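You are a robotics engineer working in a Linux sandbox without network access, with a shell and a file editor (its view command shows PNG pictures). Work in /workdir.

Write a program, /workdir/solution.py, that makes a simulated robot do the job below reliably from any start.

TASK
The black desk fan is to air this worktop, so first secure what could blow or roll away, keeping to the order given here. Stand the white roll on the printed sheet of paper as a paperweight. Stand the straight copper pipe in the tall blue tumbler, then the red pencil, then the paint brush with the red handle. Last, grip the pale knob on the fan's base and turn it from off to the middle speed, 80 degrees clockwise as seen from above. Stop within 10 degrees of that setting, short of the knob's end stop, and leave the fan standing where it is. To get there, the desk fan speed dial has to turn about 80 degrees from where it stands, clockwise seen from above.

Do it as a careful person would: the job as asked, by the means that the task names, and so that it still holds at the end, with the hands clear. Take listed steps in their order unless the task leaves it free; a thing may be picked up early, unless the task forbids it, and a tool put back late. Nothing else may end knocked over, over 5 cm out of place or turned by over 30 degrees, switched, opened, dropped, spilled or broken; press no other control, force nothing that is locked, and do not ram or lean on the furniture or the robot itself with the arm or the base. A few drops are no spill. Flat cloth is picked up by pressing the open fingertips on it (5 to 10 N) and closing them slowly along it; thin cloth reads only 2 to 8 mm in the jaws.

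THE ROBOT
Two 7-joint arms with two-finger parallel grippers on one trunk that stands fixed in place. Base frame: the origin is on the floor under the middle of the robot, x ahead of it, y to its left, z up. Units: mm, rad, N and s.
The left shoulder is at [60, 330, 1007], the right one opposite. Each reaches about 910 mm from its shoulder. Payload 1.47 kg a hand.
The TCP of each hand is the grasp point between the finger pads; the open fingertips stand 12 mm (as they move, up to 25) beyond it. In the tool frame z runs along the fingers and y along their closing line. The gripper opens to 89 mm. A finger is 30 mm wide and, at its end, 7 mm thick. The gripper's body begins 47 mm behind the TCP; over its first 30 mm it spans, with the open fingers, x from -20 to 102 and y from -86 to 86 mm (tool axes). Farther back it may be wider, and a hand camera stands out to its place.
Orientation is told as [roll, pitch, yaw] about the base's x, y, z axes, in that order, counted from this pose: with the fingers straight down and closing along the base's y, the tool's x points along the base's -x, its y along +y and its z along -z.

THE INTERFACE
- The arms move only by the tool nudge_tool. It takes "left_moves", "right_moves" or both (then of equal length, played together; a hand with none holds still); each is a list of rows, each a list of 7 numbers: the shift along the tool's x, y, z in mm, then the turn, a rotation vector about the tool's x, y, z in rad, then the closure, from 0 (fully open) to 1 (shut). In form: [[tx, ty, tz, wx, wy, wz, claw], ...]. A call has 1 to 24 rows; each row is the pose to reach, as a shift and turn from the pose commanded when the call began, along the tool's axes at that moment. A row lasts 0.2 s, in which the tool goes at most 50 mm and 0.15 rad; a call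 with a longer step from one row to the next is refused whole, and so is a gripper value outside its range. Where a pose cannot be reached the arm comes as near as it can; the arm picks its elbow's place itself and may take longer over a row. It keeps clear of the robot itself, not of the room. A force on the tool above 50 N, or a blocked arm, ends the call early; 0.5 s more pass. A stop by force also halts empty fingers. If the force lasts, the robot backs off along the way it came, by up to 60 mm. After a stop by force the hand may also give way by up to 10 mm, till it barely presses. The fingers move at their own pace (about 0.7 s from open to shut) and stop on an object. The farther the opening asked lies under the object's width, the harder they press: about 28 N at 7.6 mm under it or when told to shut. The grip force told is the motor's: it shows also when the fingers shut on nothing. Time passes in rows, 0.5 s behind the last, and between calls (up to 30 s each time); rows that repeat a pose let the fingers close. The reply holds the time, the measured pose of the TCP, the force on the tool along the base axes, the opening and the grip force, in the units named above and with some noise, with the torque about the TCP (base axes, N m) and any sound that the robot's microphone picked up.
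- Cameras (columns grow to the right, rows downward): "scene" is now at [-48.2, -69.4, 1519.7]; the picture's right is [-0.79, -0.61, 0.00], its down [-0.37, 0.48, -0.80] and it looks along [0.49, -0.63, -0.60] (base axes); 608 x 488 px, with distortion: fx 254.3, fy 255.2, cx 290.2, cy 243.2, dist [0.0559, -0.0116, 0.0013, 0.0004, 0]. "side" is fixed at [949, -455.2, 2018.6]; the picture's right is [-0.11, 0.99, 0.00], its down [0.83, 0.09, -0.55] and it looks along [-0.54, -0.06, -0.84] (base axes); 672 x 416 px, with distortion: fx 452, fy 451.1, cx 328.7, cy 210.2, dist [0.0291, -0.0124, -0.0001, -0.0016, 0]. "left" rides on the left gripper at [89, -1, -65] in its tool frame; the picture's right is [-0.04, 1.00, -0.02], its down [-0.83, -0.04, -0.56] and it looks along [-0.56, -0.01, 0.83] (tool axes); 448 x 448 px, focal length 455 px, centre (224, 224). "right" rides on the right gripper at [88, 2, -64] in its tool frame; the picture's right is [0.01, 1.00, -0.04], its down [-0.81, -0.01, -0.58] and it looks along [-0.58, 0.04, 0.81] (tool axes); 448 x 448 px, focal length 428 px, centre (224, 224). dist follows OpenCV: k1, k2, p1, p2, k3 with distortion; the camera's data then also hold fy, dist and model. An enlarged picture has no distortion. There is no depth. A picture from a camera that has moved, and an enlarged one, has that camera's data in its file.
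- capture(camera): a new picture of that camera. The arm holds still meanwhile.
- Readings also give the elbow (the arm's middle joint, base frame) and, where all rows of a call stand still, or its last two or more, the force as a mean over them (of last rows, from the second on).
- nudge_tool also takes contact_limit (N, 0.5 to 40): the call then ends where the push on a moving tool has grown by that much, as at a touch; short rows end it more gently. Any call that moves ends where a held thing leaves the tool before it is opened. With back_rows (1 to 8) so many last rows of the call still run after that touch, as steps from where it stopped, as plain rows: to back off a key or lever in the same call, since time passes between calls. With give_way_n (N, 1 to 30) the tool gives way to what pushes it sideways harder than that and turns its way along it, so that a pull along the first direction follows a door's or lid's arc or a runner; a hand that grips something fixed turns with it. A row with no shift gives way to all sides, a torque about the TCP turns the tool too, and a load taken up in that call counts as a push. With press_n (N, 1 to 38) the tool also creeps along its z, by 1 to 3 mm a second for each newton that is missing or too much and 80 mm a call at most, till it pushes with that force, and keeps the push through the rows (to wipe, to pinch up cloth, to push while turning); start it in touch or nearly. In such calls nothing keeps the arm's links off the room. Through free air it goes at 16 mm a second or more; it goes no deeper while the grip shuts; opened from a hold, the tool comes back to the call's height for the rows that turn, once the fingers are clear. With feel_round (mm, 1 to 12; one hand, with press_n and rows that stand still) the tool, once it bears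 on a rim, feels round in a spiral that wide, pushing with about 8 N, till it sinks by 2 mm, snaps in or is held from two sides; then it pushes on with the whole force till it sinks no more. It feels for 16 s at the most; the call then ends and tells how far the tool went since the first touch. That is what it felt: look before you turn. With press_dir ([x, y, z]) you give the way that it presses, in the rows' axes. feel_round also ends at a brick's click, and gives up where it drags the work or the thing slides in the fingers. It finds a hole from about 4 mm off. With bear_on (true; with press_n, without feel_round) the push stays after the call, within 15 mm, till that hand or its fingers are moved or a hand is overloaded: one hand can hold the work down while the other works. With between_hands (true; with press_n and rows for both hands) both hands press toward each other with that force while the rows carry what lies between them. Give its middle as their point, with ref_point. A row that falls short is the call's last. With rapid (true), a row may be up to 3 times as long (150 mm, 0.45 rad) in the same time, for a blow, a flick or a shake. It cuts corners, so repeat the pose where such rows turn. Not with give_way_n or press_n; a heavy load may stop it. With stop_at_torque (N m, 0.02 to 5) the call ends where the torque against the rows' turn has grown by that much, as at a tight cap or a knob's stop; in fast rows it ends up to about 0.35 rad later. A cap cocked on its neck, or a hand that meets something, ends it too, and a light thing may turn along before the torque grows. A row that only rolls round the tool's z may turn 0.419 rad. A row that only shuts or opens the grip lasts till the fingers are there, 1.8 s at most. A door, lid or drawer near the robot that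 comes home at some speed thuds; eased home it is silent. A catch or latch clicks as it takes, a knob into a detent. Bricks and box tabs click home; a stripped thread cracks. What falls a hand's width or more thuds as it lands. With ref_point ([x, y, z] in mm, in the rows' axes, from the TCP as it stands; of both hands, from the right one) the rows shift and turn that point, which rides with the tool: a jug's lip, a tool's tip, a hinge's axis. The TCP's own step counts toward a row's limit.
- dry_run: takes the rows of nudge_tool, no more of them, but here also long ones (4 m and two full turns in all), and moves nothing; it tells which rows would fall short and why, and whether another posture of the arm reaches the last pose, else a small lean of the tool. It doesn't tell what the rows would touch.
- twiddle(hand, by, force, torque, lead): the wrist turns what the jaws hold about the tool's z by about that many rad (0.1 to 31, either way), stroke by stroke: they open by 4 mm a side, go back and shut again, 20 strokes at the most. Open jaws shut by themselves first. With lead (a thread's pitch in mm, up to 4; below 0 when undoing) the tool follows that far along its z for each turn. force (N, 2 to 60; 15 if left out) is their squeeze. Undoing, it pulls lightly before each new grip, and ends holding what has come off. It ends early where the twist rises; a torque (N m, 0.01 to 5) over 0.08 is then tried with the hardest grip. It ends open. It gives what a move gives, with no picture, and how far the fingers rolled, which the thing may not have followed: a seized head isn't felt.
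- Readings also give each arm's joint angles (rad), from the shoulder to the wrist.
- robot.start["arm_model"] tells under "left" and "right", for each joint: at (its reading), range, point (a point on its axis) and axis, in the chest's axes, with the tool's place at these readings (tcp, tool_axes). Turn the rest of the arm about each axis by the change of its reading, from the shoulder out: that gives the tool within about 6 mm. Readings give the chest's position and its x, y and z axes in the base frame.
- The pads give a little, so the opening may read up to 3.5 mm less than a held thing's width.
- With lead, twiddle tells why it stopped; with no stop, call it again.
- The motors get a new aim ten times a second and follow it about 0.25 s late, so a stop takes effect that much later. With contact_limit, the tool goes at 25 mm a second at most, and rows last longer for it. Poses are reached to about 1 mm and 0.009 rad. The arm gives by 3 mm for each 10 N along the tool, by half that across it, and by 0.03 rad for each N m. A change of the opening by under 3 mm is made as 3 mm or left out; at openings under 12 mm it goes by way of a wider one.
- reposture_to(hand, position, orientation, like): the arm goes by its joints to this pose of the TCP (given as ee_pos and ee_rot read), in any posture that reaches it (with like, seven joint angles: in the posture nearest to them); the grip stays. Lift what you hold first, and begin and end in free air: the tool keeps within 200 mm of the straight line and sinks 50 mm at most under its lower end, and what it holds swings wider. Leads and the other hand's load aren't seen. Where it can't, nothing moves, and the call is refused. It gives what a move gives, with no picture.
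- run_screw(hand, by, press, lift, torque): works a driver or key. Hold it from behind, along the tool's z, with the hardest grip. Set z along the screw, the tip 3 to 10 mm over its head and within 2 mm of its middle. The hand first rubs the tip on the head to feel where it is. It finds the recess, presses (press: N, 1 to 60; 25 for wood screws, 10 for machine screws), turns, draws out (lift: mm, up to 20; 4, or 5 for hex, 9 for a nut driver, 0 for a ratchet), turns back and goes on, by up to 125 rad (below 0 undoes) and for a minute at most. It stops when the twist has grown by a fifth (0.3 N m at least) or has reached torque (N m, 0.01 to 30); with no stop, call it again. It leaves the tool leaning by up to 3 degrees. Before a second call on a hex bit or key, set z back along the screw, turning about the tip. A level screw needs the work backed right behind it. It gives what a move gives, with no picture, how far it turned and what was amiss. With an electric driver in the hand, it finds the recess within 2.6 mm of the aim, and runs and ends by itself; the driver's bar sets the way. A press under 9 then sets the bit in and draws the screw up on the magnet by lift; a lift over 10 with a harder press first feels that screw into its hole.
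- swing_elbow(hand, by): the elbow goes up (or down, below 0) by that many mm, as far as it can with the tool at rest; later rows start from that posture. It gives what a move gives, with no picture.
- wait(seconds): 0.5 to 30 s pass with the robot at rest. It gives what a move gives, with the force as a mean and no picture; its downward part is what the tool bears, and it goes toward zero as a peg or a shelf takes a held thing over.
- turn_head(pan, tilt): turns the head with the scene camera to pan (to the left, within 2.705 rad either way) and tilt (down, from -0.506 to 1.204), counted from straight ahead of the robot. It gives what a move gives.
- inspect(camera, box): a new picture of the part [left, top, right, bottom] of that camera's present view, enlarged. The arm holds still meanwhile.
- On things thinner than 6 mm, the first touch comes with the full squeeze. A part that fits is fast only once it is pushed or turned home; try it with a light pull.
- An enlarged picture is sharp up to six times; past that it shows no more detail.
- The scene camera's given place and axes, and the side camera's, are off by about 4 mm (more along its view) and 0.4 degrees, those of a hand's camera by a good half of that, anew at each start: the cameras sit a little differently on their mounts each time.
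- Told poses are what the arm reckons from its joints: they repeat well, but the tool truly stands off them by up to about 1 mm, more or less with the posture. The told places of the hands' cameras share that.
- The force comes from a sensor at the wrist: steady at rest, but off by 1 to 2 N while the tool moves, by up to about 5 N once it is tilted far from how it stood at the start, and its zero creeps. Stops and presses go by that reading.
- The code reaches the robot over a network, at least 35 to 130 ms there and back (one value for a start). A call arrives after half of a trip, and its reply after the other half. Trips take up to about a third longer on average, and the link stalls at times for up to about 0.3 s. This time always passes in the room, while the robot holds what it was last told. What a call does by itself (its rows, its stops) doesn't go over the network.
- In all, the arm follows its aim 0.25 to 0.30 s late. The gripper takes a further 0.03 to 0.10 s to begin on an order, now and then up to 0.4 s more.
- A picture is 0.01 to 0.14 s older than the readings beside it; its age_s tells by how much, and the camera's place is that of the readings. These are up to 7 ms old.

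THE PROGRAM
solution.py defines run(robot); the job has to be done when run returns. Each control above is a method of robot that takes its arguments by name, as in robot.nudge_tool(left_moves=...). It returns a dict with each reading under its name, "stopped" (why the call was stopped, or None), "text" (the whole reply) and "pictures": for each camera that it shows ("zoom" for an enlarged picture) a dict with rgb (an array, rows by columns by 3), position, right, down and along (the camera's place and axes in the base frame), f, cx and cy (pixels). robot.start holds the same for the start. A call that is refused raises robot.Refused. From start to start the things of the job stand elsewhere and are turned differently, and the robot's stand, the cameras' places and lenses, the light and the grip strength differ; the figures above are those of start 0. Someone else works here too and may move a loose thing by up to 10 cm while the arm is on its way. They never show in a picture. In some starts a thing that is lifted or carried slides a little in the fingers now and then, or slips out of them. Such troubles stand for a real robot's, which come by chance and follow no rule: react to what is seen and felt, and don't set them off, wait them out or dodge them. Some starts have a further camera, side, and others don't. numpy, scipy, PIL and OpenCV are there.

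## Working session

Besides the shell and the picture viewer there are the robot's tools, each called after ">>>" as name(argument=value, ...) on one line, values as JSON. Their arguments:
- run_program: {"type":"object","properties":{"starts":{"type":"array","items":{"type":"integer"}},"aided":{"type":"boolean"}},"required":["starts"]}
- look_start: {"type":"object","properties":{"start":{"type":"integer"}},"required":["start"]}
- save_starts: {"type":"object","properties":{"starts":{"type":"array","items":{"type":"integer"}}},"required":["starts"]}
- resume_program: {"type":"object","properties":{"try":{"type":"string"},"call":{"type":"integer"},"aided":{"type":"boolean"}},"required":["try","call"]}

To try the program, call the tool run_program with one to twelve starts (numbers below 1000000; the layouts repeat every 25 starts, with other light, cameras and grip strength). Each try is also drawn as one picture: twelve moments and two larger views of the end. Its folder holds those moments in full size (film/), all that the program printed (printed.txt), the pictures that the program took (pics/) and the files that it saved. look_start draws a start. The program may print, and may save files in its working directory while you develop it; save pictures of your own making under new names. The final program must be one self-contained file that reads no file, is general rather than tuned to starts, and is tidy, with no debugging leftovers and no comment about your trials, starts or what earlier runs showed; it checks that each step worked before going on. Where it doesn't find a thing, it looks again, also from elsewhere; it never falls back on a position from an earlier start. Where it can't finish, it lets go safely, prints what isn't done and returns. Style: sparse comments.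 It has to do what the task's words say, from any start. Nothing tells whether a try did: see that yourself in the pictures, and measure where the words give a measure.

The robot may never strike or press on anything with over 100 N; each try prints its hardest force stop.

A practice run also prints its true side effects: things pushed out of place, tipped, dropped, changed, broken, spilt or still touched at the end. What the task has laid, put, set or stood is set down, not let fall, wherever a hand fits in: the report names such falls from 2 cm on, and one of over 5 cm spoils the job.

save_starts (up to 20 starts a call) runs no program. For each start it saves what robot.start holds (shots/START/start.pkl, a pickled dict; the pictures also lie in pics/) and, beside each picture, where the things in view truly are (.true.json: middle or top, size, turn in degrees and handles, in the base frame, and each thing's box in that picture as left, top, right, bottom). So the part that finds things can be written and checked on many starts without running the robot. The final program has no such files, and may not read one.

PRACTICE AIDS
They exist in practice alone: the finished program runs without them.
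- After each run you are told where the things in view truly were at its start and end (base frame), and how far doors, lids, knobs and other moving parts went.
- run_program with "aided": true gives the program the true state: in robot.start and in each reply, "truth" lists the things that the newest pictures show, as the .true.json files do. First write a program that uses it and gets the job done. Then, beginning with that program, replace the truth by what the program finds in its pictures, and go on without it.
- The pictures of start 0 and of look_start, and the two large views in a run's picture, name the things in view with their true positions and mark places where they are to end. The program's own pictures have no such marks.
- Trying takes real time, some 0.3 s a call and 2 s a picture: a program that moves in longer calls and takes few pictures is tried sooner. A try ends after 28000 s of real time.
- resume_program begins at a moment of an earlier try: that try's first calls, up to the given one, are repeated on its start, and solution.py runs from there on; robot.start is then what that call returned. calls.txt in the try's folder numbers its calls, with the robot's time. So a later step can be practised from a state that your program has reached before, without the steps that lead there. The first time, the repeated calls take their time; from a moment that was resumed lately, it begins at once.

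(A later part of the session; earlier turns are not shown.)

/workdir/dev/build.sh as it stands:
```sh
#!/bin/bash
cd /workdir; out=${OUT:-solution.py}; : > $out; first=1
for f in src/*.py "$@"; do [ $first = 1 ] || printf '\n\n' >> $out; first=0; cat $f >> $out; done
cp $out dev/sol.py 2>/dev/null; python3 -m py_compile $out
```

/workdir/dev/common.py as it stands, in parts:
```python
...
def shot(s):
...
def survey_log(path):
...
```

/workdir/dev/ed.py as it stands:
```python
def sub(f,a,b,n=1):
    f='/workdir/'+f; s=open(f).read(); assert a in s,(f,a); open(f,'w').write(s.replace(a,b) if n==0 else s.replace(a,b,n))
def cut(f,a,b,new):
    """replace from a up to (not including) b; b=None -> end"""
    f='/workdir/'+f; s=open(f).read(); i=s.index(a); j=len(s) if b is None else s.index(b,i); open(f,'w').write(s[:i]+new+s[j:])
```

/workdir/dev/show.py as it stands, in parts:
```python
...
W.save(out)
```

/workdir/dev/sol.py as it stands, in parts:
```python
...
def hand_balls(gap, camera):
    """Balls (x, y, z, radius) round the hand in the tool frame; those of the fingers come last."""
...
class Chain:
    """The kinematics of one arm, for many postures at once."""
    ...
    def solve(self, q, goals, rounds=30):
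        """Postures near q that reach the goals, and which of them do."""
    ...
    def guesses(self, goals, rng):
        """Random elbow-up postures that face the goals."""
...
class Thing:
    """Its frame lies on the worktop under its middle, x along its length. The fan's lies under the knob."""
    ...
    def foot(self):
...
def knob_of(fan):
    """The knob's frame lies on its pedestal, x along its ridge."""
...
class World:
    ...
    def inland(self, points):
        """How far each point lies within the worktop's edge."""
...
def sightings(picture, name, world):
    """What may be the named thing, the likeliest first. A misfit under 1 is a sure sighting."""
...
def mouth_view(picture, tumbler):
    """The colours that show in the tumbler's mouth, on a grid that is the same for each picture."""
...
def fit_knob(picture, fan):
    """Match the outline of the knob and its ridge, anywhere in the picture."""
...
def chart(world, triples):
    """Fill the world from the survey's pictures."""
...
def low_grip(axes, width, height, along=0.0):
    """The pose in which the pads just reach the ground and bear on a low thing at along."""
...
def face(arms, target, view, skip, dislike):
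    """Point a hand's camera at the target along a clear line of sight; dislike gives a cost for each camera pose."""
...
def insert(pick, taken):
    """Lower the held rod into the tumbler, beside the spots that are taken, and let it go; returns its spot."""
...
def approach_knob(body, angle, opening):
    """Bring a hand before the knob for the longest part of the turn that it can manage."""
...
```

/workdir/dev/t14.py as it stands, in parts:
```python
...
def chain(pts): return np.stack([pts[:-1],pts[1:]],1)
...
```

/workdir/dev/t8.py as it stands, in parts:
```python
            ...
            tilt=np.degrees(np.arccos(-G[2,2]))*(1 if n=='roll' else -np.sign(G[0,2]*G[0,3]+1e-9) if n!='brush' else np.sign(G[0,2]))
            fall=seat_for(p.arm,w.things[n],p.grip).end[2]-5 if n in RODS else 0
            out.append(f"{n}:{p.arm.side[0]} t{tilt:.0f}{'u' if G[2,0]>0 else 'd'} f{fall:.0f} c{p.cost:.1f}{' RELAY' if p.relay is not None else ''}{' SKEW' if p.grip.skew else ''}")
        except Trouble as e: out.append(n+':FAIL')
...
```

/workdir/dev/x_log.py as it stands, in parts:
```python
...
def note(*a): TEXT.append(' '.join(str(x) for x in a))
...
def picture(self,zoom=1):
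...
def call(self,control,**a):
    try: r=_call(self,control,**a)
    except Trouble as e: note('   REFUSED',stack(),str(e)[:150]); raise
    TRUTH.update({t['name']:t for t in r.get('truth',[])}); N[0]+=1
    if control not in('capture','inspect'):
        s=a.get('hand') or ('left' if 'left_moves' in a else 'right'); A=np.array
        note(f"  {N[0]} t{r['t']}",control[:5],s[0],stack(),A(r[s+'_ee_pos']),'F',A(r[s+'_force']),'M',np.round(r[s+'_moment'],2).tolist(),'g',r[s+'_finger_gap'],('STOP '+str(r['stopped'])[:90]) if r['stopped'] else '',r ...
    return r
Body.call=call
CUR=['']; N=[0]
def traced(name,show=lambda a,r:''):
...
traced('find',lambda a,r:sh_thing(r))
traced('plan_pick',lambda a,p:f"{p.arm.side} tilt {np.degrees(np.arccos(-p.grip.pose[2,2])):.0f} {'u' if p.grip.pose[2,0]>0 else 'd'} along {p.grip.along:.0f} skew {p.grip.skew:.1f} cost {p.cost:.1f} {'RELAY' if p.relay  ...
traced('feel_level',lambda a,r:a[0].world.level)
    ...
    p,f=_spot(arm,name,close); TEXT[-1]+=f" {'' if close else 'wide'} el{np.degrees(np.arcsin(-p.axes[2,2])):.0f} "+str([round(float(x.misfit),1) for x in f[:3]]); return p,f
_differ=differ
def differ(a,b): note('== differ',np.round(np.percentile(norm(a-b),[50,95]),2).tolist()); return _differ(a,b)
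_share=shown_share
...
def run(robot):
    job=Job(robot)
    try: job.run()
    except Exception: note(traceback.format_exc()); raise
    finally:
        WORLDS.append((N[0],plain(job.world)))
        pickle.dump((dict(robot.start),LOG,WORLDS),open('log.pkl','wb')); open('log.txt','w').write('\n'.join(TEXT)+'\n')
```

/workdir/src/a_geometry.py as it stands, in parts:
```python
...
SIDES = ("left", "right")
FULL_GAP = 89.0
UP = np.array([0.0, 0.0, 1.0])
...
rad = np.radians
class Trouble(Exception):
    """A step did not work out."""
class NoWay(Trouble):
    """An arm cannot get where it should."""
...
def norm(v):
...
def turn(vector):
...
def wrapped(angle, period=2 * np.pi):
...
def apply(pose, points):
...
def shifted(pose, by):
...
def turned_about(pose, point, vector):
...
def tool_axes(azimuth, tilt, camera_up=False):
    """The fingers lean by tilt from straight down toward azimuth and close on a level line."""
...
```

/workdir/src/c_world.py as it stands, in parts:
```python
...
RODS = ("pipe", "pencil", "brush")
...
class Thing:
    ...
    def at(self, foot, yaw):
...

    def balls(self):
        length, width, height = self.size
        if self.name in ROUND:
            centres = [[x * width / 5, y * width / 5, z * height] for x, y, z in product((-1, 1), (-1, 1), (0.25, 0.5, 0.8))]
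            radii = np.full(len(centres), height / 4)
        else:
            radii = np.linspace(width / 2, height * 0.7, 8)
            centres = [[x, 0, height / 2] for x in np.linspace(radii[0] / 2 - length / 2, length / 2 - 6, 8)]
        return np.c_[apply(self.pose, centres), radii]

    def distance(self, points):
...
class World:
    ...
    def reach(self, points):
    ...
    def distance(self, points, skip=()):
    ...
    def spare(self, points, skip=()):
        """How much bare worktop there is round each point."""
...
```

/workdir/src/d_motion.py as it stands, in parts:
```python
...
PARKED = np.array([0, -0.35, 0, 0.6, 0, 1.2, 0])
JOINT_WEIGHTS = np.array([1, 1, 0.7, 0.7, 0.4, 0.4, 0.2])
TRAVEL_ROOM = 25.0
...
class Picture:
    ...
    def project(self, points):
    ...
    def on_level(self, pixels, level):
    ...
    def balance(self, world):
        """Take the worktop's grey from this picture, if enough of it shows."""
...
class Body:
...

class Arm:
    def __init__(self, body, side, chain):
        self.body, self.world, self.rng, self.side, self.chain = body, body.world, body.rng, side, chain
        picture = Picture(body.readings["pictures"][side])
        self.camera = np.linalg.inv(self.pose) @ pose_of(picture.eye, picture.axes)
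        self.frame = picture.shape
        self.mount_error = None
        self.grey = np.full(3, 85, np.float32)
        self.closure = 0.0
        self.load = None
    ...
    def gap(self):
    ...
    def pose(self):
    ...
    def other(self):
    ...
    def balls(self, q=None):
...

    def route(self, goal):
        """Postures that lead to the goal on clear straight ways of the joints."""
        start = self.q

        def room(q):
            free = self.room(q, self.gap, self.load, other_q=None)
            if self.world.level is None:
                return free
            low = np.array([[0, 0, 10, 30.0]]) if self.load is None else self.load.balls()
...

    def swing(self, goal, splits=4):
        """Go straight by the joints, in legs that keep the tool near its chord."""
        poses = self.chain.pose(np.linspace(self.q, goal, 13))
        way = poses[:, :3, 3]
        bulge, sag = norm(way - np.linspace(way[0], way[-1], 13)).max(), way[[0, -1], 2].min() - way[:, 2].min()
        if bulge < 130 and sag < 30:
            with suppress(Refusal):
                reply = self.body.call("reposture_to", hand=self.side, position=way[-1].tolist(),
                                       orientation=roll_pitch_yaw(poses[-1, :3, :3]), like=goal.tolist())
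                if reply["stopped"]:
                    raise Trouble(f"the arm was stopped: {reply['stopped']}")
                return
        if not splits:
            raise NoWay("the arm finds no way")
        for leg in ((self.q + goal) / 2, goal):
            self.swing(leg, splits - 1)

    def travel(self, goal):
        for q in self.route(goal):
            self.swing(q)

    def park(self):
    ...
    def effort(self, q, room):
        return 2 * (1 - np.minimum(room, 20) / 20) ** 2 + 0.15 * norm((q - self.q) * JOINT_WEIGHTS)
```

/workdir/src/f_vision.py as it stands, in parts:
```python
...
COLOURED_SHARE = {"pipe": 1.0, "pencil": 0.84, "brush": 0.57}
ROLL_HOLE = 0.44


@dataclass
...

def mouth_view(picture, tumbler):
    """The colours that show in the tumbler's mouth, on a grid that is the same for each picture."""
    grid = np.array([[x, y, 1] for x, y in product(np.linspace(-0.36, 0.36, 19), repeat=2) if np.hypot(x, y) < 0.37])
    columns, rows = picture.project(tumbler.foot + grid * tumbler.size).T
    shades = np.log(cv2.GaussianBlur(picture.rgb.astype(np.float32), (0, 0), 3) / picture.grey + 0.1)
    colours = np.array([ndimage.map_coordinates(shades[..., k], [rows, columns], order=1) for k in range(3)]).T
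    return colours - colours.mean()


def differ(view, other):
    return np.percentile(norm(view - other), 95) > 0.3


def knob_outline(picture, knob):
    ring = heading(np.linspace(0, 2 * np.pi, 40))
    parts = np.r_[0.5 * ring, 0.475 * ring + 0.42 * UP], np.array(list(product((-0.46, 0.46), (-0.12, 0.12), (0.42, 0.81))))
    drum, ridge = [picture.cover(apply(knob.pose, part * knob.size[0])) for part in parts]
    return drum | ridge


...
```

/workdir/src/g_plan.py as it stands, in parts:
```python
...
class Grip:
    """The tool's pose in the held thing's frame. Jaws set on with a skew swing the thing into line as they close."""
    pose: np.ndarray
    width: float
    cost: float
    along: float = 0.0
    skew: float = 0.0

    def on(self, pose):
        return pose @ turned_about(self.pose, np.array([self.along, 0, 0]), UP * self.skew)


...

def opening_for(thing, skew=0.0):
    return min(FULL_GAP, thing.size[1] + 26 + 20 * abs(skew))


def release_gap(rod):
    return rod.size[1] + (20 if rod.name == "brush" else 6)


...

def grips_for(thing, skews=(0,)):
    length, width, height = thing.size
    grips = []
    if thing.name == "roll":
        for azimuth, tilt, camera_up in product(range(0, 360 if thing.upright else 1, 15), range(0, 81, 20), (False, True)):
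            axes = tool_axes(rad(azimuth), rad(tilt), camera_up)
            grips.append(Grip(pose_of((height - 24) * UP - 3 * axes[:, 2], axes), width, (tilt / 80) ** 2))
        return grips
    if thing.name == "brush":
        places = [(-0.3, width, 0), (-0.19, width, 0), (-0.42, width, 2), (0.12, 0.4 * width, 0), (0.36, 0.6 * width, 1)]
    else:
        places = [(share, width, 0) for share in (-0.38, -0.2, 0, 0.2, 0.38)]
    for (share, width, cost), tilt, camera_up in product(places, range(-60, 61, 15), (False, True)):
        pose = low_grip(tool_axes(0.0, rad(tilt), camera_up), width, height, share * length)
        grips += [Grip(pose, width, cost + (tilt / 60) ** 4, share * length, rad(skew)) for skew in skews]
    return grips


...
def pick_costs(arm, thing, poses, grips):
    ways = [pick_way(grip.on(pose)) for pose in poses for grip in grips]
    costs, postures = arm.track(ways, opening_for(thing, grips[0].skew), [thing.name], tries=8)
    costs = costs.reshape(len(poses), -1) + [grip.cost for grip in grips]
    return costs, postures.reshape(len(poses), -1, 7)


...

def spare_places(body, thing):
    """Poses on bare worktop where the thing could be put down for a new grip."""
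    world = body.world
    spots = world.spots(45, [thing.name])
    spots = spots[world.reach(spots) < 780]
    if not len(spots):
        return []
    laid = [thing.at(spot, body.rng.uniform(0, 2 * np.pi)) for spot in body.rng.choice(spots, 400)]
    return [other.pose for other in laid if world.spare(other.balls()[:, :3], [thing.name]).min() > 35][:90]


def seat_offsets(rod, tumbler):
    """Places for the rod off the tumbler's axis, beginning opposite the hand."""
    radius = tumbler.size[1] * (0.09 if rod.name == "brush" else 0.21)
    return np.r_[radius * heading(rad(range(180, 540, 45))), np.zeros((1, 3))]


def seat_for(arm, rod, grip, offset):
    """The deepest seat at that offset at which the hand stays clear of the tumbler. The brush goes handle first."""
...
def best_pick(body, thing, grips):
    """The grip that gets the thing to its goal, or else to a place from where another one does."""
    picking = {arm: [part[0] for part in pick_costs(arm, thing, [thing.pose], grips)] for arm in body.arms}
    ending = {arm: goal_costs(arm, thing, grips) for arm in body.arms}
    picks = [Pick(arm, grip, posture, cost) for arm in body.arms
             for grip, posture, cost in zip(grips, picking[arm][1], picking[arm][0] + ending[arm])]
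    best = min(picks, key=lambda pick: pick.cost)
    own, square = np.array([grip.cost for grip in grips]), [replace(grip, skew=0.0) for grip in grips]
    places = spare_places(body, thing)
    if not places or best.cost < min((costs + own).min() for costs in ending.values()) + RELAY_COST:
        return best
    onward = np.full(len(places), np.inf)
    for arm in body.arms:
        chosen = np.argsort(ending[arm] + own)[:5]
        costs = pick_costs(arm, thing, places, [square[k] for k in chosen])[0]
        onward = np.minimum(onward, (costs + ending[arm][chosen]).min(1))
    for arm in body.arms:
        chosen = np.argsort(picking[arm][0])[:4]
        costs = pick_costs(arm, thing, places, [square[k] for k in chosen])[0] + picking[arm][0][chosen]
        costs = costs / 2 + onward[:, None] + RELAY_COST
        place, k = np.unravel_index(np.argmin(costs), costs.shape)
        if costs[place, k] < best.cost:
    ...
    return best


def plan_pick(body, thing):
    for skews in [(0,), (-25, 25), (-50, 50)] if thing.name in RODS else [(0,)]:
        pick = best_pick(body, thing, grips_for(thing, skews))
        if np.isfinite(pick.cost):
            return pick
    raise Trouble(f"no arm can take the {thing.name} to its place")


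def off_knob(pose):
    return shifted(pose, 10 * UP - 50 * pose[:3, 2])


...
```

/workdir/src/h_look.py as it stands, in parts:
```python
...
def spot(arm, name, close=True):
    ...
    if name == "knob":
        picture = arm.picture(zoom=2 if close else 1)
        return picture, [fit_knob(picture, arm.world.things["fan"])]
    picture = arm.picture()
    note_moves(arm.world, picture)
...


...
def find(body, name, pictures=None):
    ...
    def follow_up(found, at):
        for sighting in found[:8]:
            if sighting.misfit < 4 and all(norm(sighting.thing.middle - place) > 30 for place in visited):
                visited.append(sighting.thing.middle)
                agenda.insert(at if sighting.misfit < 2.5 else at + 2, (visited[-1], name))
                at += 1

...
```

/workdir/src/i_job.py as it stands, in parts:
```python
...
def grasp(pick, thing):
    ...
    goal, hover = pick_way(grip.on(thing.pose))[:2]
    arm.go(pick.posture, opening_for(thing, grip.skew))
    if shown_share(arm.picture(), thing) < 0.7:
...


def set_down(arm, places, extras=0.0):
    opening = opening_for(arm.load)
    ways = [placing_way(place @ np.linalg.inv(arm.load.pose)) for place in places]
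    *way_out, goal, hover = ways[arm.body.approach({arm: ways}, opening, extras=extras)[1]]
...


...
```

```bash
cd /workdir && python3 - <<'E'
import sys; sys.path.insert(0,'dev')
from ed import *
cut('src/d_motion.py','    def route(self, goal):','    def swing(self','')
sub('src/d_motion.py','''        for q in self.route(goal):
            self.swing(q)
''','''        for leeway in (20, 150, np.inf) if self.load else (np.inf,):
            route = Router(self, goal, leeway).route()
            for q in route:
                self.swing(q)
            if route:
                return
        raise NoWay("no clear way for the arm")
''')
sub('src/d_motion.py','0.15 * norm((q - self.q) * JOINT_WEIGHTS)','0.15 * joint_distance(q, self.q)')
sub('src/d_motion.py','''class Arm:
''','''def joint_distance(a, b):
    return norm((a - b) * JOINT_WEIGHTS)


class Router:
    """Joins two postures by straight ways of the joints. A load stays low and over the worktop, within the leeway."""

    def __init__(self, arm, goal, leeway):
        self.arm, self.world, self.ends = arm, arm.world, np.array([arm.q, goal])
        room, strays = self.measure(self.ends)
        self.end_room, self.most_stray = room - 1.5, strays.max(0) + leeway

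    def measure(self, q):
        """For each posture its clearance, and how far the hand's load is toward the worktop's edge and up."""
        arm, room = self.arm, self.arm.room(q, self.arm.gap, self.arm.load, other_q=None)
        if self.world.level is None:
            return room, np.zeros((len(q), 2))
        held = arm.load.balls() if arm.load else np.array([[0, 0, 10, 30.0]])
        centres, radii = arm.chain.balls(q, np.r_[hand_balls(arm.gap, arm.camera), held])
        middle = centres[:, -len(held):].mean(1)
        strays = np.maximum(np.c_[-self.world.inland(middle), middle[:, 2] - self.world.level], [-90, 380])
        return np.minimum(room, (centres[..., 2] - radii)[:, 7:].min(1) - self.world.level), strays

    def fits(self, q):
        """Away from the way's ends, more clearance is wanted."""
        room, strays = self.measure(q)
        wanted = (self.end_room + 15 * joint_distance(q[:, None], self.ends)).min(1)
        return (room >= np.minimum(wanted, TRAVEL_ROOM)) & (strays <= self.most_stray).all(1)

    def clear(self, a, b):
        q = np.linspace(a, b, int(np.abs(a - b).max() / 0.035) + 2)
        return self.fits(q[::6]).all() and self.fits(q).all()

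    def extend(self, paths, via):
        for k in sorted({0, np.argmin([joint_distance(path[-1], via) for path in paths])}):
            if self.clear(paths[k][-1], via):
                paths.append(paths[k] + [via])
                return True
        return False

    def shorten(self, path):
        if len(path) == 1:
            return []
        k = next(k for k in reversed(range(len(path))) if k == 1 or self.clear(path[0], path[k]))
        return [path[k]] + self.shorten(path[k:])

    def route(self):
        (start, goal), chain, rng = self.ends, self.arm.chain, self.arm.rng
        if self.clear(start, goal):
            return [goal]
        out, back = [[start]], [[goal]]
        for spread in (0.15, 0.3, 0.6, 0.2, 1.0, 0.4):
            vias = rng.dirichlet([0.7, 0.7, 2 * spread], 300) @ [start, goal, PARKED] + rng.normal(0, spread, (300, 7))
            vias = np.clip(vias, chain.low + 0.15, chain.high - 0.15)
            vias = vias[self.fits(vias) & (vias[:, 3] > 0.55)]
            for via in vias[np.argsort(joint_distance(vias[:, None], self.ends).sum(1))][:80]:
                if self.extend(out, via) & self.extend(back, via):
                    return self.shorten(out[-1] + back[-1][-2::-1])
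        return []


class Arm:
''')
# logging of joint ways with loads
sub('dev/x_log.py',"""    TRUTH.update({t['name']:t for t in r.get('truth',[])}); N[0]+=1
""","""    TRUTH.update({t['name']:t for t in r.get('truth',[])}); N[0]+=1
    CALLS.append((N[0],control,{s:(r.get(s+'_joint angles'),r.get(s+'_finger_gap')) for s in SIDES},[(x.side,x.load.name,x.load.pose,x.load.size) for x in self.arms if x.load]))
""")
sub('dev/x_log.py',"CUR=['']; N=[0]","CUR=['']; N=[0]; CALLS=[]")
sub('dev/x_log.py',"LOG,WORLDS),open","LOG,WORLDS,CALLS),open")
E
dev/build.sh && cat > dev/reb.py <<'E'
# rebuild(run) -> Body on a Fake robot with the run's world
from fake import *
def rebuild(run,k=-1):
    D=pickle.load(open(f'/workdir/runs/{run}/log.pkl','rb')); st,P,T=survey_log(f'/workdir/runs/{run}/log.pkl'); c=f'/tmp/w_{run}.pkl'
    if os.path.exists(c): w=pickle.load(open(c,'rb'))
    else:
        n=sum('survey' in p.rd['tag'] for p in P)
        w=World([Chain(st,k).shoulder for k in SIDES]); chart(w,[P[k:k+3] for k in range(0,n,3)]); pickle.dump(w,open(c,'wb'))
    r=Fake(st); r.q={k:PARKED.copy() for k in SIDES}; body=Body(r); body.world.__dict__.update(w.__dict__); body.readings.update(r.state())
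    body.first=dict(w.things); w=body.world; lv,th=D[2][k][1]
    for t in body.first.values(): t.pose=shifted(t.pose,(lv-w.level)*UP)
    w.level=lv; grey={}
    for p in P: p.grey=grey.get(p.side,np.full(3,85,np.float32)); p.balance(w); grey[p.side]=p.grey; p.tag=p.rd['tag']
    w.things={n:Thing(n,*v) for n,v in th.items()}; body.D=D
    return body,P
E
cat > dev/t16.py <<'E'
from reb import *
body,P=rebuild('016_start213'); w=body.world; r=body.robot
def jaws(s,g): r.gap[s.side]=g; body.readings.update(r.state())
Arm.jaws=jaws
for k in range(4):
    t=time.time(); n=len(r.way); arm,grip,part=approach_knob(body,rad(27),49); t1=time.time(); n1=len(r.way)
    try: a=face(body.arms,w.things['knob'].middle,'knob',['knob'],lambda c:0).side
    except NoWay: a='NOWAY'
    print(arm.side,round(t1-t,1),n1-n,a,round(time.time()-t1,1),len(r.way)-n1)
for run,pairs in(('016_start213',[(23,24),(28,29)]),('016_start208',[(22,23),(23,26),(26,28),(23,31),(35,36)])):
    body,P=rebuild(run); w=body.world
    V=lambda i:mouth_view(P[i],sightings(P[i],'tumbler',w)[0].thing)
    print([np.percentile(norm(V(a)-V(b)),[50,95]) for a,b in pairs],[norm(P[a].eye-P[b].eye).round() for a,b in pairs])
E
cd dev && python3 t16.py
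```

```text
right 15.0 3 right 0.3 1
right 1.4 6 right 0.3 2
right 1.2 3 right 0.6 3
right 2.5 3 right 0.6 7
[array([0.03, 0.11]), array([0.04, 0.2 ])] [np.float64(0.0), np.float64(1.0)]
[array([0.03, 0.16]), array([0.07, 0.38]), array([0.04, 0.21]), array([0.05, 0.21]), array([0.02, 0.08])] [np.float64(0.0), np.float64(3.0), np.float64(1.0), np.float64(3.0), np.float64(0.0)]
```

```bash
cd /workdir/dev && cat > t17.py <<'E'
from reb import *
G=np.array([[x, y, 1] for x, y in product(np.linspace(-0.36, 0.36, 19), repeat=2) if np.hypot(x, y) < 0.37]); far=norm(G[:,None]-G)>0.085
def D(a,b): return np.percentile((norm(b[:,None]-a)+9*far).min(1),[90,95,98])
for run,pairs in(('016_start213',[(23,24),(28,29),(19,23),(24,28),(29,35)]),('016_start208',[(22,23),(23,26),(26,28),(23,31),(35,36),(18,22),(23,35),(36,40)])):
    body,P=rebuild(run); w=body.world
    V=lambda i:mouth_view(P[i],sightings(P[i],'tumbler',w)[0].thing)
    for a,b in pairs: print(run,a,b,D(V(a),V(b)))
E
python3 t17.py; python3 show.py ../pics/t.png 5 300 016_start213:19,23,28,35,27 016_start208:23,26,35,40,34 016_start213:22,34 016_start208:21,39,25
```

```text
016_start213 23 24 [0.06 0.07 0.09]
016_start213 28 29 [0.09 0.12 0.14]
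016_start213 19 23 [0.97 1.03 1.09]
016_start213 24 28 [0.52 0.61 0.75]
016_start213 29 35 [0.67 0.78 0.81]
016_start208 22 23 [0.06 0.09 0.16]
016_start208 23 26 [0.12 0.14 0.22]
016_start208 26 28 [0.08 0.11 0.15]
016_start208 23 31 [0.09 0.11 0.13]
016_start208 35 36 [0.05 0.07 0.11]
016_start208 18 22 [0.86 1.07 1.13]
016_start208 23 35 [0.29 0.38 0.5 ]
016_start208 36 40 [0.67 0.78 0.84]
```

View /workdir/pics/t.png

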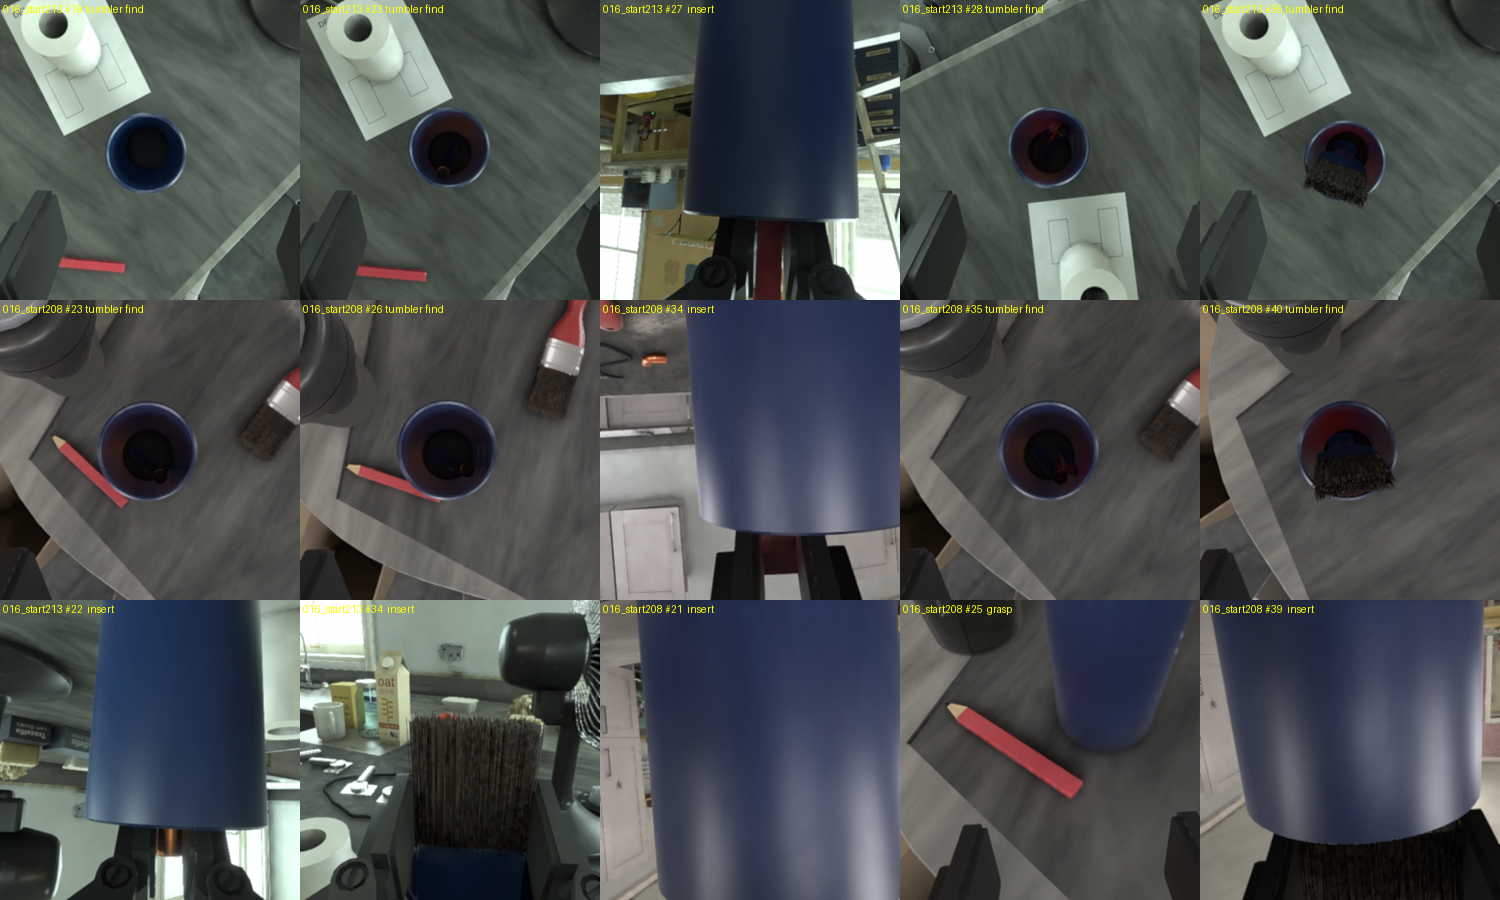

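```bash
cd /workdir && python3 - <<'E'
import sys; sys.path.insert(0,'dev')
from ed import *
cut('src/f_vision.py','def mouth_view','def knob_outline','''def mouth_view(picture, tumbler):
    """The colours that show in the tumbler's mouth."""
    columns, rows = picture.project(tumbler.foot + MOUTH * tumbler.size).T
    shades = np.log(cv2.GaussianBlur(picture.rgb.astype(np.float32), (0, 0), 3) / picture.grey + 0.1)
    colours = np.array([ndimage.map_coordinates(shades[..., k], [rows, columns], order=1) for k in range(3)]).T
    return colours - colours.mean()


def shows_more(before, after):
    """Whether the later view of the mouth has colours that were not at or near their place before."""
    changes = np.where(norm(MOUTH[:, None] - MOUTH) < 0.085, norm(after[:, None] - before), np.inf).min(1)
    return np.percentile(changes, 95) > 0.25


''')
sub('src/f_vision.py','ROLL_HOLE = 0.44\n','ROLL_HOLE = 0.44\nMOUTH = np.array([[x, y, 1] for x, y in product(np.linspace(-0.36, 0.36, 19), repeat=2) if np.hypot(x, y) < 0.37])\n')
sub('src/i_job.py','differ(','shows_more(',0)
sub('dev/x_log.py','''_differ=differ
def differ(a,b): note('== differ',np.round(np.percentile(norm(a-b),[50,95]),2).tolist()); return _differ(a,b)''','''_differ=shows_more
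def shows_more(a,b): note('== differ',np.round(np.percentile(np.where(norm(MOUTH[:, None] - MOUTH) < 0.085, norm(b[:, None] - a), np.inf).min(1),95),2)); return _differ(a,b)''')
cut('src/g_plan.py','def opening_for','def release_gap','''def opening_for(thing, skew=0.0):
    return min(FULL_GAP, (thing.size[1] + 22 * abs(np.sin(skew))) / np.cos(skew) + 26)


''')
sub('src/g_plan.py','''    def on(self, pose):
        return pose @ turned_about(self.pose, np.array([self.along, 0, 0]), UP * self.skew)
''','''    def swing(self, share=1.0):
        return turned_about(np.eye(4), np.array([self.along, 0, 0]), UP * self.skew * share)

    def on(self, pose):
        return pose @ self.swing() @ self.pose
''')
sub('src/g_plan.py','''        grips += [Grip(pose, width, cost + (tilt / 60) ** 4, share * length, rad(skew)) for skew in skews]
    return grips
''','''        grips += [Grip(pose, width, cost + (tilt / 60) ** 4 + (skew * tilt / 600) ** 2, share * length, rad(skew))
                  for skew in skews]
    return grips


def swings_freely(world, thing, grip):
    ways = [replace(thing, pose=thing.pose @ grip.swing(share)).balls() for share in np.linspace(0, 1, 6)]
    room = [(world.distance(balls[:, :3], [thing.name]) - balls[:, 3]).min() for balls in ways]
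    return min(room) >= min(room[0], 3)
''')
cut('src/g_plan.py','def plan_pick','def off_knob','''def plan_pick(body, thing):
    for skews in [(0,), (-20, 20), (-35, 35), (-50, 50)] if thing.name in RODS else [(0,)]:
        grips = [grip for grip in grips_for(thing, skews) if swings_freely(body.world, thing, grip)]
        pick = grips and best_pick(body, thing, grips)
        if pick and np.isfinite(pick.cost):
            return pick
    raise Trouble(f"no arm can take the {thing.name} to its place")


''')
cut('src/g_plan.py','def spare_places','def seat_offsets','''def spare_places(body, thing, rooms=(35, 20, 8)):
    """Poses on bare worktop where the thing could be put down for a new grip."""
    world, places = body.world, []
    for room in rooms:
        spots = world.spots(room + 10, [thing.name])
        spots = spots[world.reach(spots) < 800]
        if len(spots) and len(places) < 30:
            laid = [thing.at(spot, body.rng.uniform(0, 2 * np.pi)) for spot in body.rng.choice(spots, 400)]
            places += [other.pose for other in laid if world.spare(other.footprint(), [thing.name]).min() > room]
    return places[:90]


''')
sub('src/g_plan.py','def spare_places(body, thing, rooms=(35, 20, 8)):','def spare_places(body, thing):')
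sub('src/g_plan.py','for room in rooms:','for room in (28, 15, 5):')
sub('src/c_world.py','''    def balls(self):
        length''','''    def footprint(self):
        return apply(self.pose, [[x, y, 0] for x, y in product(np.linspace(-0.5, 0.5, 7), (-0.4, 0.4))] * self.size)

    def balls(self):
        length''')
sub('src/i_job.py','''    opening = opening_for(arm.load)
''','''    if not places:
        raise Trouble(f"there is no room to put the {arm.load.name} down")
    opening = opening_for(arm.load)
''')
sub('dev/t8.py',"seat_for(p.arm,w.things[n],p.grip)","seat_for(p.arm,w.things[n],p.grip,seat_offsets(w.things[n],w.things['tumbler'])[0])")
sub('dev/t8.py',"' SKEW' if","' SKEW%.0f a%.0f'%(np.degrees(p.grip.skew),p.grip.along) if")
E
dev/build.sh && cd dev && cat > t16.py <<'E'
from reb import *
body,P=rebuild('016_start208',0); w=body.world
for k in range(4):
    t=time.time()
    try: p=plan_pick(body,w.things['pencil']); print(np.degrees(np.arccos(-p.grip.pose[2,2])),np.degrees(p.grip.skew),p.grip.along,p.cost,p.relay is not None,time.time()-t)
    except Trouble as e: print(e)
E
python3 t16.py
```

```text
45.00000000000001 -50.0 -50.65068889641743 22.989159805645585 True 19.057151794433594
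45.00000000000001 -50.0 -50.65068889641743 22.99927206124981 True 18.91494083404541
45.00000000000001 -50.0 -50.65068889641743 22.986336728121696 True 17.851641416549683
45.00000000000001 -50.0 -50.65068889641743 22.980434854246717 True 18.074030876159668
```

```bash
cd /workdir/dev && cat > t16.py <<'E'
from reb import *
body,P=rebuild('016_start208',0); w=body.world; th=w.things['pencil']; arm=body.arms[0]
print(th.foot,np.degrees(th.yaw),w.things['tumbler'].foot)
H=w.worktop.heights; Q=w.worktop.points[(H>0)&(norm(w.worktop.points-th.foot)<200)]; print(Q.min(0),Q.max(0))
d,T=shot(8)
for n,t in T.items():
    if norm(np.array(t['centre'][:2])-th.foot[:2])<220: print(n,t['centre'],t.get('size'))
out=[]
for share,tilt,up,skew,roll in product((-.44,-.38,-.2,0,.2,.38,.44),range(-75,76,15),(0,1),(-35,-20,0,20,35),(-12,0,12)):
    ax=turn([rad(roll),0,0])@tool_axes(0.,rad(tilt),up); g=Grip(low_grip(ax,14,7,share*th.size[0]),14,0,share*th.size[0],rad(skew))
    goal=shifted(g.on(th.pose),UP*abs(roll)*.5); q,ok=arm.chain.solve(arm.chain.guesses(np.array([goal]*8),arm.rng),goal)
    if ok.any():
        r=arm.room(q[ok],opening_for(th,g.skew)-8,None,['pencil']).max()
        if r>-9: out.append((abs(skew),abs(roll),share,tilt,up,skew,roll,round(r)))
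for o in sorted(out)[:40]: print(o[2:])
E
python3 t16.py
```

```text
[476.66 868.45 897.22] -93.08502052951593 [540.56 830.88 897.22]
[506.66 919.31 892.5 ] [ 616.66 1039.31  892.5 ]
tall tumbler [540.0, 832.0, 987.0] [74.0, 72.0, 180.0]
carpenters pencil [477.0, 877.0, 900.0] [126.0, 13.0, 7.0]
(-0.44, -15, 0, 0, 0, -9)
(-0.44, -15, 1, 0, 0, -9)
(-0.2, 0, 0, 0, 0, -5)
(-0.2, 0, 1, 0, 0, -3)
(0.38, -60, 0, 0, 0, 1)
(0.38, -45, 0, 0, 0, 0)
(0.44, -60, 0, 0, 0, 5)
(0.44, -45, 0, 0, 0, 3)
(0.44, -30, 0, 0, 0, -2)
(0.44, -30, 1, 0, 0, -2)
(-0.44, -30, 0, 0, 12, 0)
(-0.44, -30, 1, 0, 12, 0)
(-0.44, -15, 0, 0, 12, -2)
(-0.44, -15, 1, 0, 12, -2)
(-0.38, -30, 0, 0, 12, -3)
(-0.38, -30, 1, 0, 12, -3)
(-0.38, -15, 0, 0, 12, 6)
(-0.38, -15, 1, 0, 12, 6)
(-0.38, 0, 0, 0, 12, -7)
(-0.38, 0, 1, 0, 12, -7)
(-0.2, -15, 0, 0, 12, -2)
(-0.2, -15, 1, 0, 12, -2)
(-0.2, 0, 0, 0, 12, 11)
(-0.2, 0, 1, 0, 12, 11)
(0.2, -60, 0, 0, 12, -4)
(0.38, -60, 0, 0, -12, -2)
(0.38, -60, 0, 0, 12, 5)
(0.38, -45, 0, 0, 12, 4)
(0.38, -45, 1, 0, -12, -9)
(0.38, -45, 1, 0, 12, -4)
(0.38, -30, 0, 0, 12, -4)
(0.38, -30, 1, 0, 12, -4)
(0.44, -60, 0, 0, -12, 2)
(0.44, -60, 0, 0, 12, 9)
(0.44, -45, 0, 0, 12, 7)
(0.44, -45, 1, 0, 12, -4)
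(0.44, -30, 0, 0, 12, 3)
(0.44, -30, 1, 0, -12, -7)
(0.44, -30, 1, 0, 12, 3)
(-0.44, -30, 0, -20, 0, -8)
```

```bash
cd /workdir && python3 - <<'E'
import sys; sys.path.insert(0,'dev')
from ed import *
sub('src/g_plan.py','''    width: float
    cost: float
    along''','''    width: float
    opening: float
    cost: float
    along''')
cut('src/g_plan.py','def opening_for','def release_gap','''def opening_for(thing, skew=0.0, play=26.0):
    return min(FULL_GAP, (thing.size[1] + 22 * abs(np.sin(skew))) / np.cos(skew) + play)


''')
sub('src/g_plan.py','def grips_for(thing, skews=(0,)):','def grips_for(thing, skew, play):')
sub('src/g_plan.py',"axes), width, (tilt / 80) ** 2))","axes), width, FULL_GAP, (tilt / 80) ** 2))")
sub('src/g_plan.py','''        grips += [Grip(pose, width, cost + (tilt / 60) ** 4 + (skew * tilt / 600) ** 2, share * length, rad(skew))
                  for skew in skews]
''','''        cost += (tilt / 60) ** 4 + (skew * tilt / 10) ** 2
        grips += [Grip(pose, width, opening_for(thing, skew, play), cost, share * length, angle) for angle in {skew, -skew}]
''')
sub('src/g_plan.py','''    for skews in [(0,), (-20, 20), (-35, 35), (-50, 50)] if thing.name in RODS else [(0,)]:
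        grips = [grip for grip in grips_for(thing, skews) if swings_freely(body.world, thing, grip)]
''','''    """In a tight spot, the jaws open less or are set on with a skew."""
    for skew, play in ((0, 26), (0, 13), (20, 14), (35, 16), (50, 18)):
        grips = [grip for grip in grips_for(thing, rad(skew), play) if swings_freely(body.world, thing, grip)]
''')
sub('src/g_plan.py','opening_for(thing, grips[0].skew)','grips[0].opening')
sub('src/g_plan.py','[replace(grip, skew=0.0) for grip in grips]','[replace(grip, skew=0.0, opening=opening_for(thing)) for grip in grips]')
sub('src/g_plan.py','''    own, square = np.array([grip.cost for grip in grips]), [replace''','''    own = np.array([grip.cost for grip in grips])
    square = [replace''')
sub('src/i_job.py','opening_for(thing, grip.skew)','grip.opening',0)
sub('dev/x_log.py',"skew {p.grip.skew:.1f}","skew {p.grip.skew:.1f} open {p.grip.opening:.0f}")
# knob search
sub('src/h_look.py','''        picture = arm.picture(zoom=2 if close else 1)
        return picture, [fit_knob(picture, arm.world.things["fan"])]
''','''        picture, fan = arm.picture(zoom=2 if close else 1), arm.world.things["fan"]
        found = [fit_knob(picture, fan.at(picture.on_level([picture.lens[:2, 2]], fan.foot[2])[0], fan.yaw))]
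        return picture, [sighting for sighting in found if norm(sighting.thing.foot - fan.foot) < 160]
''')
sub('src/h_look.py','''            if sighting.misfit < 4 and all(norm(sighting.thing.middle - place) > 30 for place in visited):
''','''            fresh = all(norm(sighting.thing.middle - place) > 30 for place in visited)
            if sighting.misfit < (4 if fresh else 1):
''')
E
dev/build.sh && cd dev && cat > t16.py <<'E'
from reb import *
body,P=rebuild('016_start208',0); w=body.world
for k in range(3):
    t=time.time()
    try: p=plan_pick(body,w.things['pencil']); print(np.degrees(np.arccos(-p.grip.pose[2,2])),np.degrees(p.grip.skew),p.grip.along,p.cost,p.relay is not None,time.time()-t)
    except Trouble as e: print(e)
for run,I in(('016_start208',range(42,47)),('016_start213',(36,37,53,54))):
  body,P=rebuild(run); w=body.world; fan=body.first['fan']
  for i in I:
    p=P[i]; out=[]
    for f in (fan,fan.at(p.on_level([p.lens[:2,2]],fan.foot[2])[0],fan.yaw)):
        s=fit_knob(p,f); out.append((s.thing.foot,round(np.degrees(wrapped(s.thing.yaw,np.pi)),1),round(s.misfit,2)))
    print(i,str(out).replace('np.float64',''))
E
python3 t16.py
```

```text
45.00000000000001 0.0 50.65068889641743 5.8607233755970825 False 5.349329710006714
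45.00000000000001 0.0 50.65068889641743 5.902160270915243 False 5.239872217178345
59.999999999999986 0.0 50.65068889641743 5.808688949796525 False 4.616633892059326
42 [(array([539.53, 191.94, 932.49]), (23.0), 0.53), (array([537.72, 192.97, 935.34]), (56.0), 1.59)]
43 [(array([540.08, 194.39, 933.06]), (24.0), 0.54), (array([534.74, 193.9 , 935.34]), (15.0), 1.6)]
44 [(array([540.05, 194.19, 932.77]), (21.0), 0.48), (array([534.72, 187.69, 935.34]), (21.0), 1.56)]
45 [(array([539.34, 193.04, 932.49]), (-58.0), 0.42), (array([531.4 , 194.72, 935.34]), (-58.0), 1.53)]
46 [(array([539.44, 194.23, 932.77]), (-58.0), 0.42), (array([539.64, 178.48, 937.73]), (-57.0), 1.63)]
36 [(array([  76.89, -577.34,  891.97]), (-69.5), (0.41)), (array([  76.22, -577.35,  893.71]), (86.5), 1.22)]
37 [(array([  74.39, -578.91,  891.33]), (-68.5), 0.84), (array([  76.64, -578.87,  894.  ]), (-40.5), 1.4)]
53 [(array([  72.35, -580.37,  891.2 ]), (23.5), (0.51)), (array([  73.8 , -579.82,  891.97]), (22.5), 0.46)]
54 [(array([  73.87, -577.26,  892.65]), (28.5), 0.47), (array([  73.58, -577.83,  893.06]), (32.5), 0.49)]
```

```bash
cd /workdir && python3 - <<'E'
import sys; sys.path.insert(0,'dev')
from ed import *
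sub('src/h_look.py','''        found = [fit_knob(picture, fan.at(picture.on_level([picture.lens[:2, 2]], fan.foot[2])[0], fan.yaw))]
''','''        x, y, _ = picture.on_level([picture.lens[:2, 2]], knob_of(fan).middle[2])[0]
        found = [fit_knob(picture, fan.at([x, y, fan.foot[2]], fan.yaw))]
''')
E
dev/build.sh dev/x_log.py
```

```text
(no output)
```

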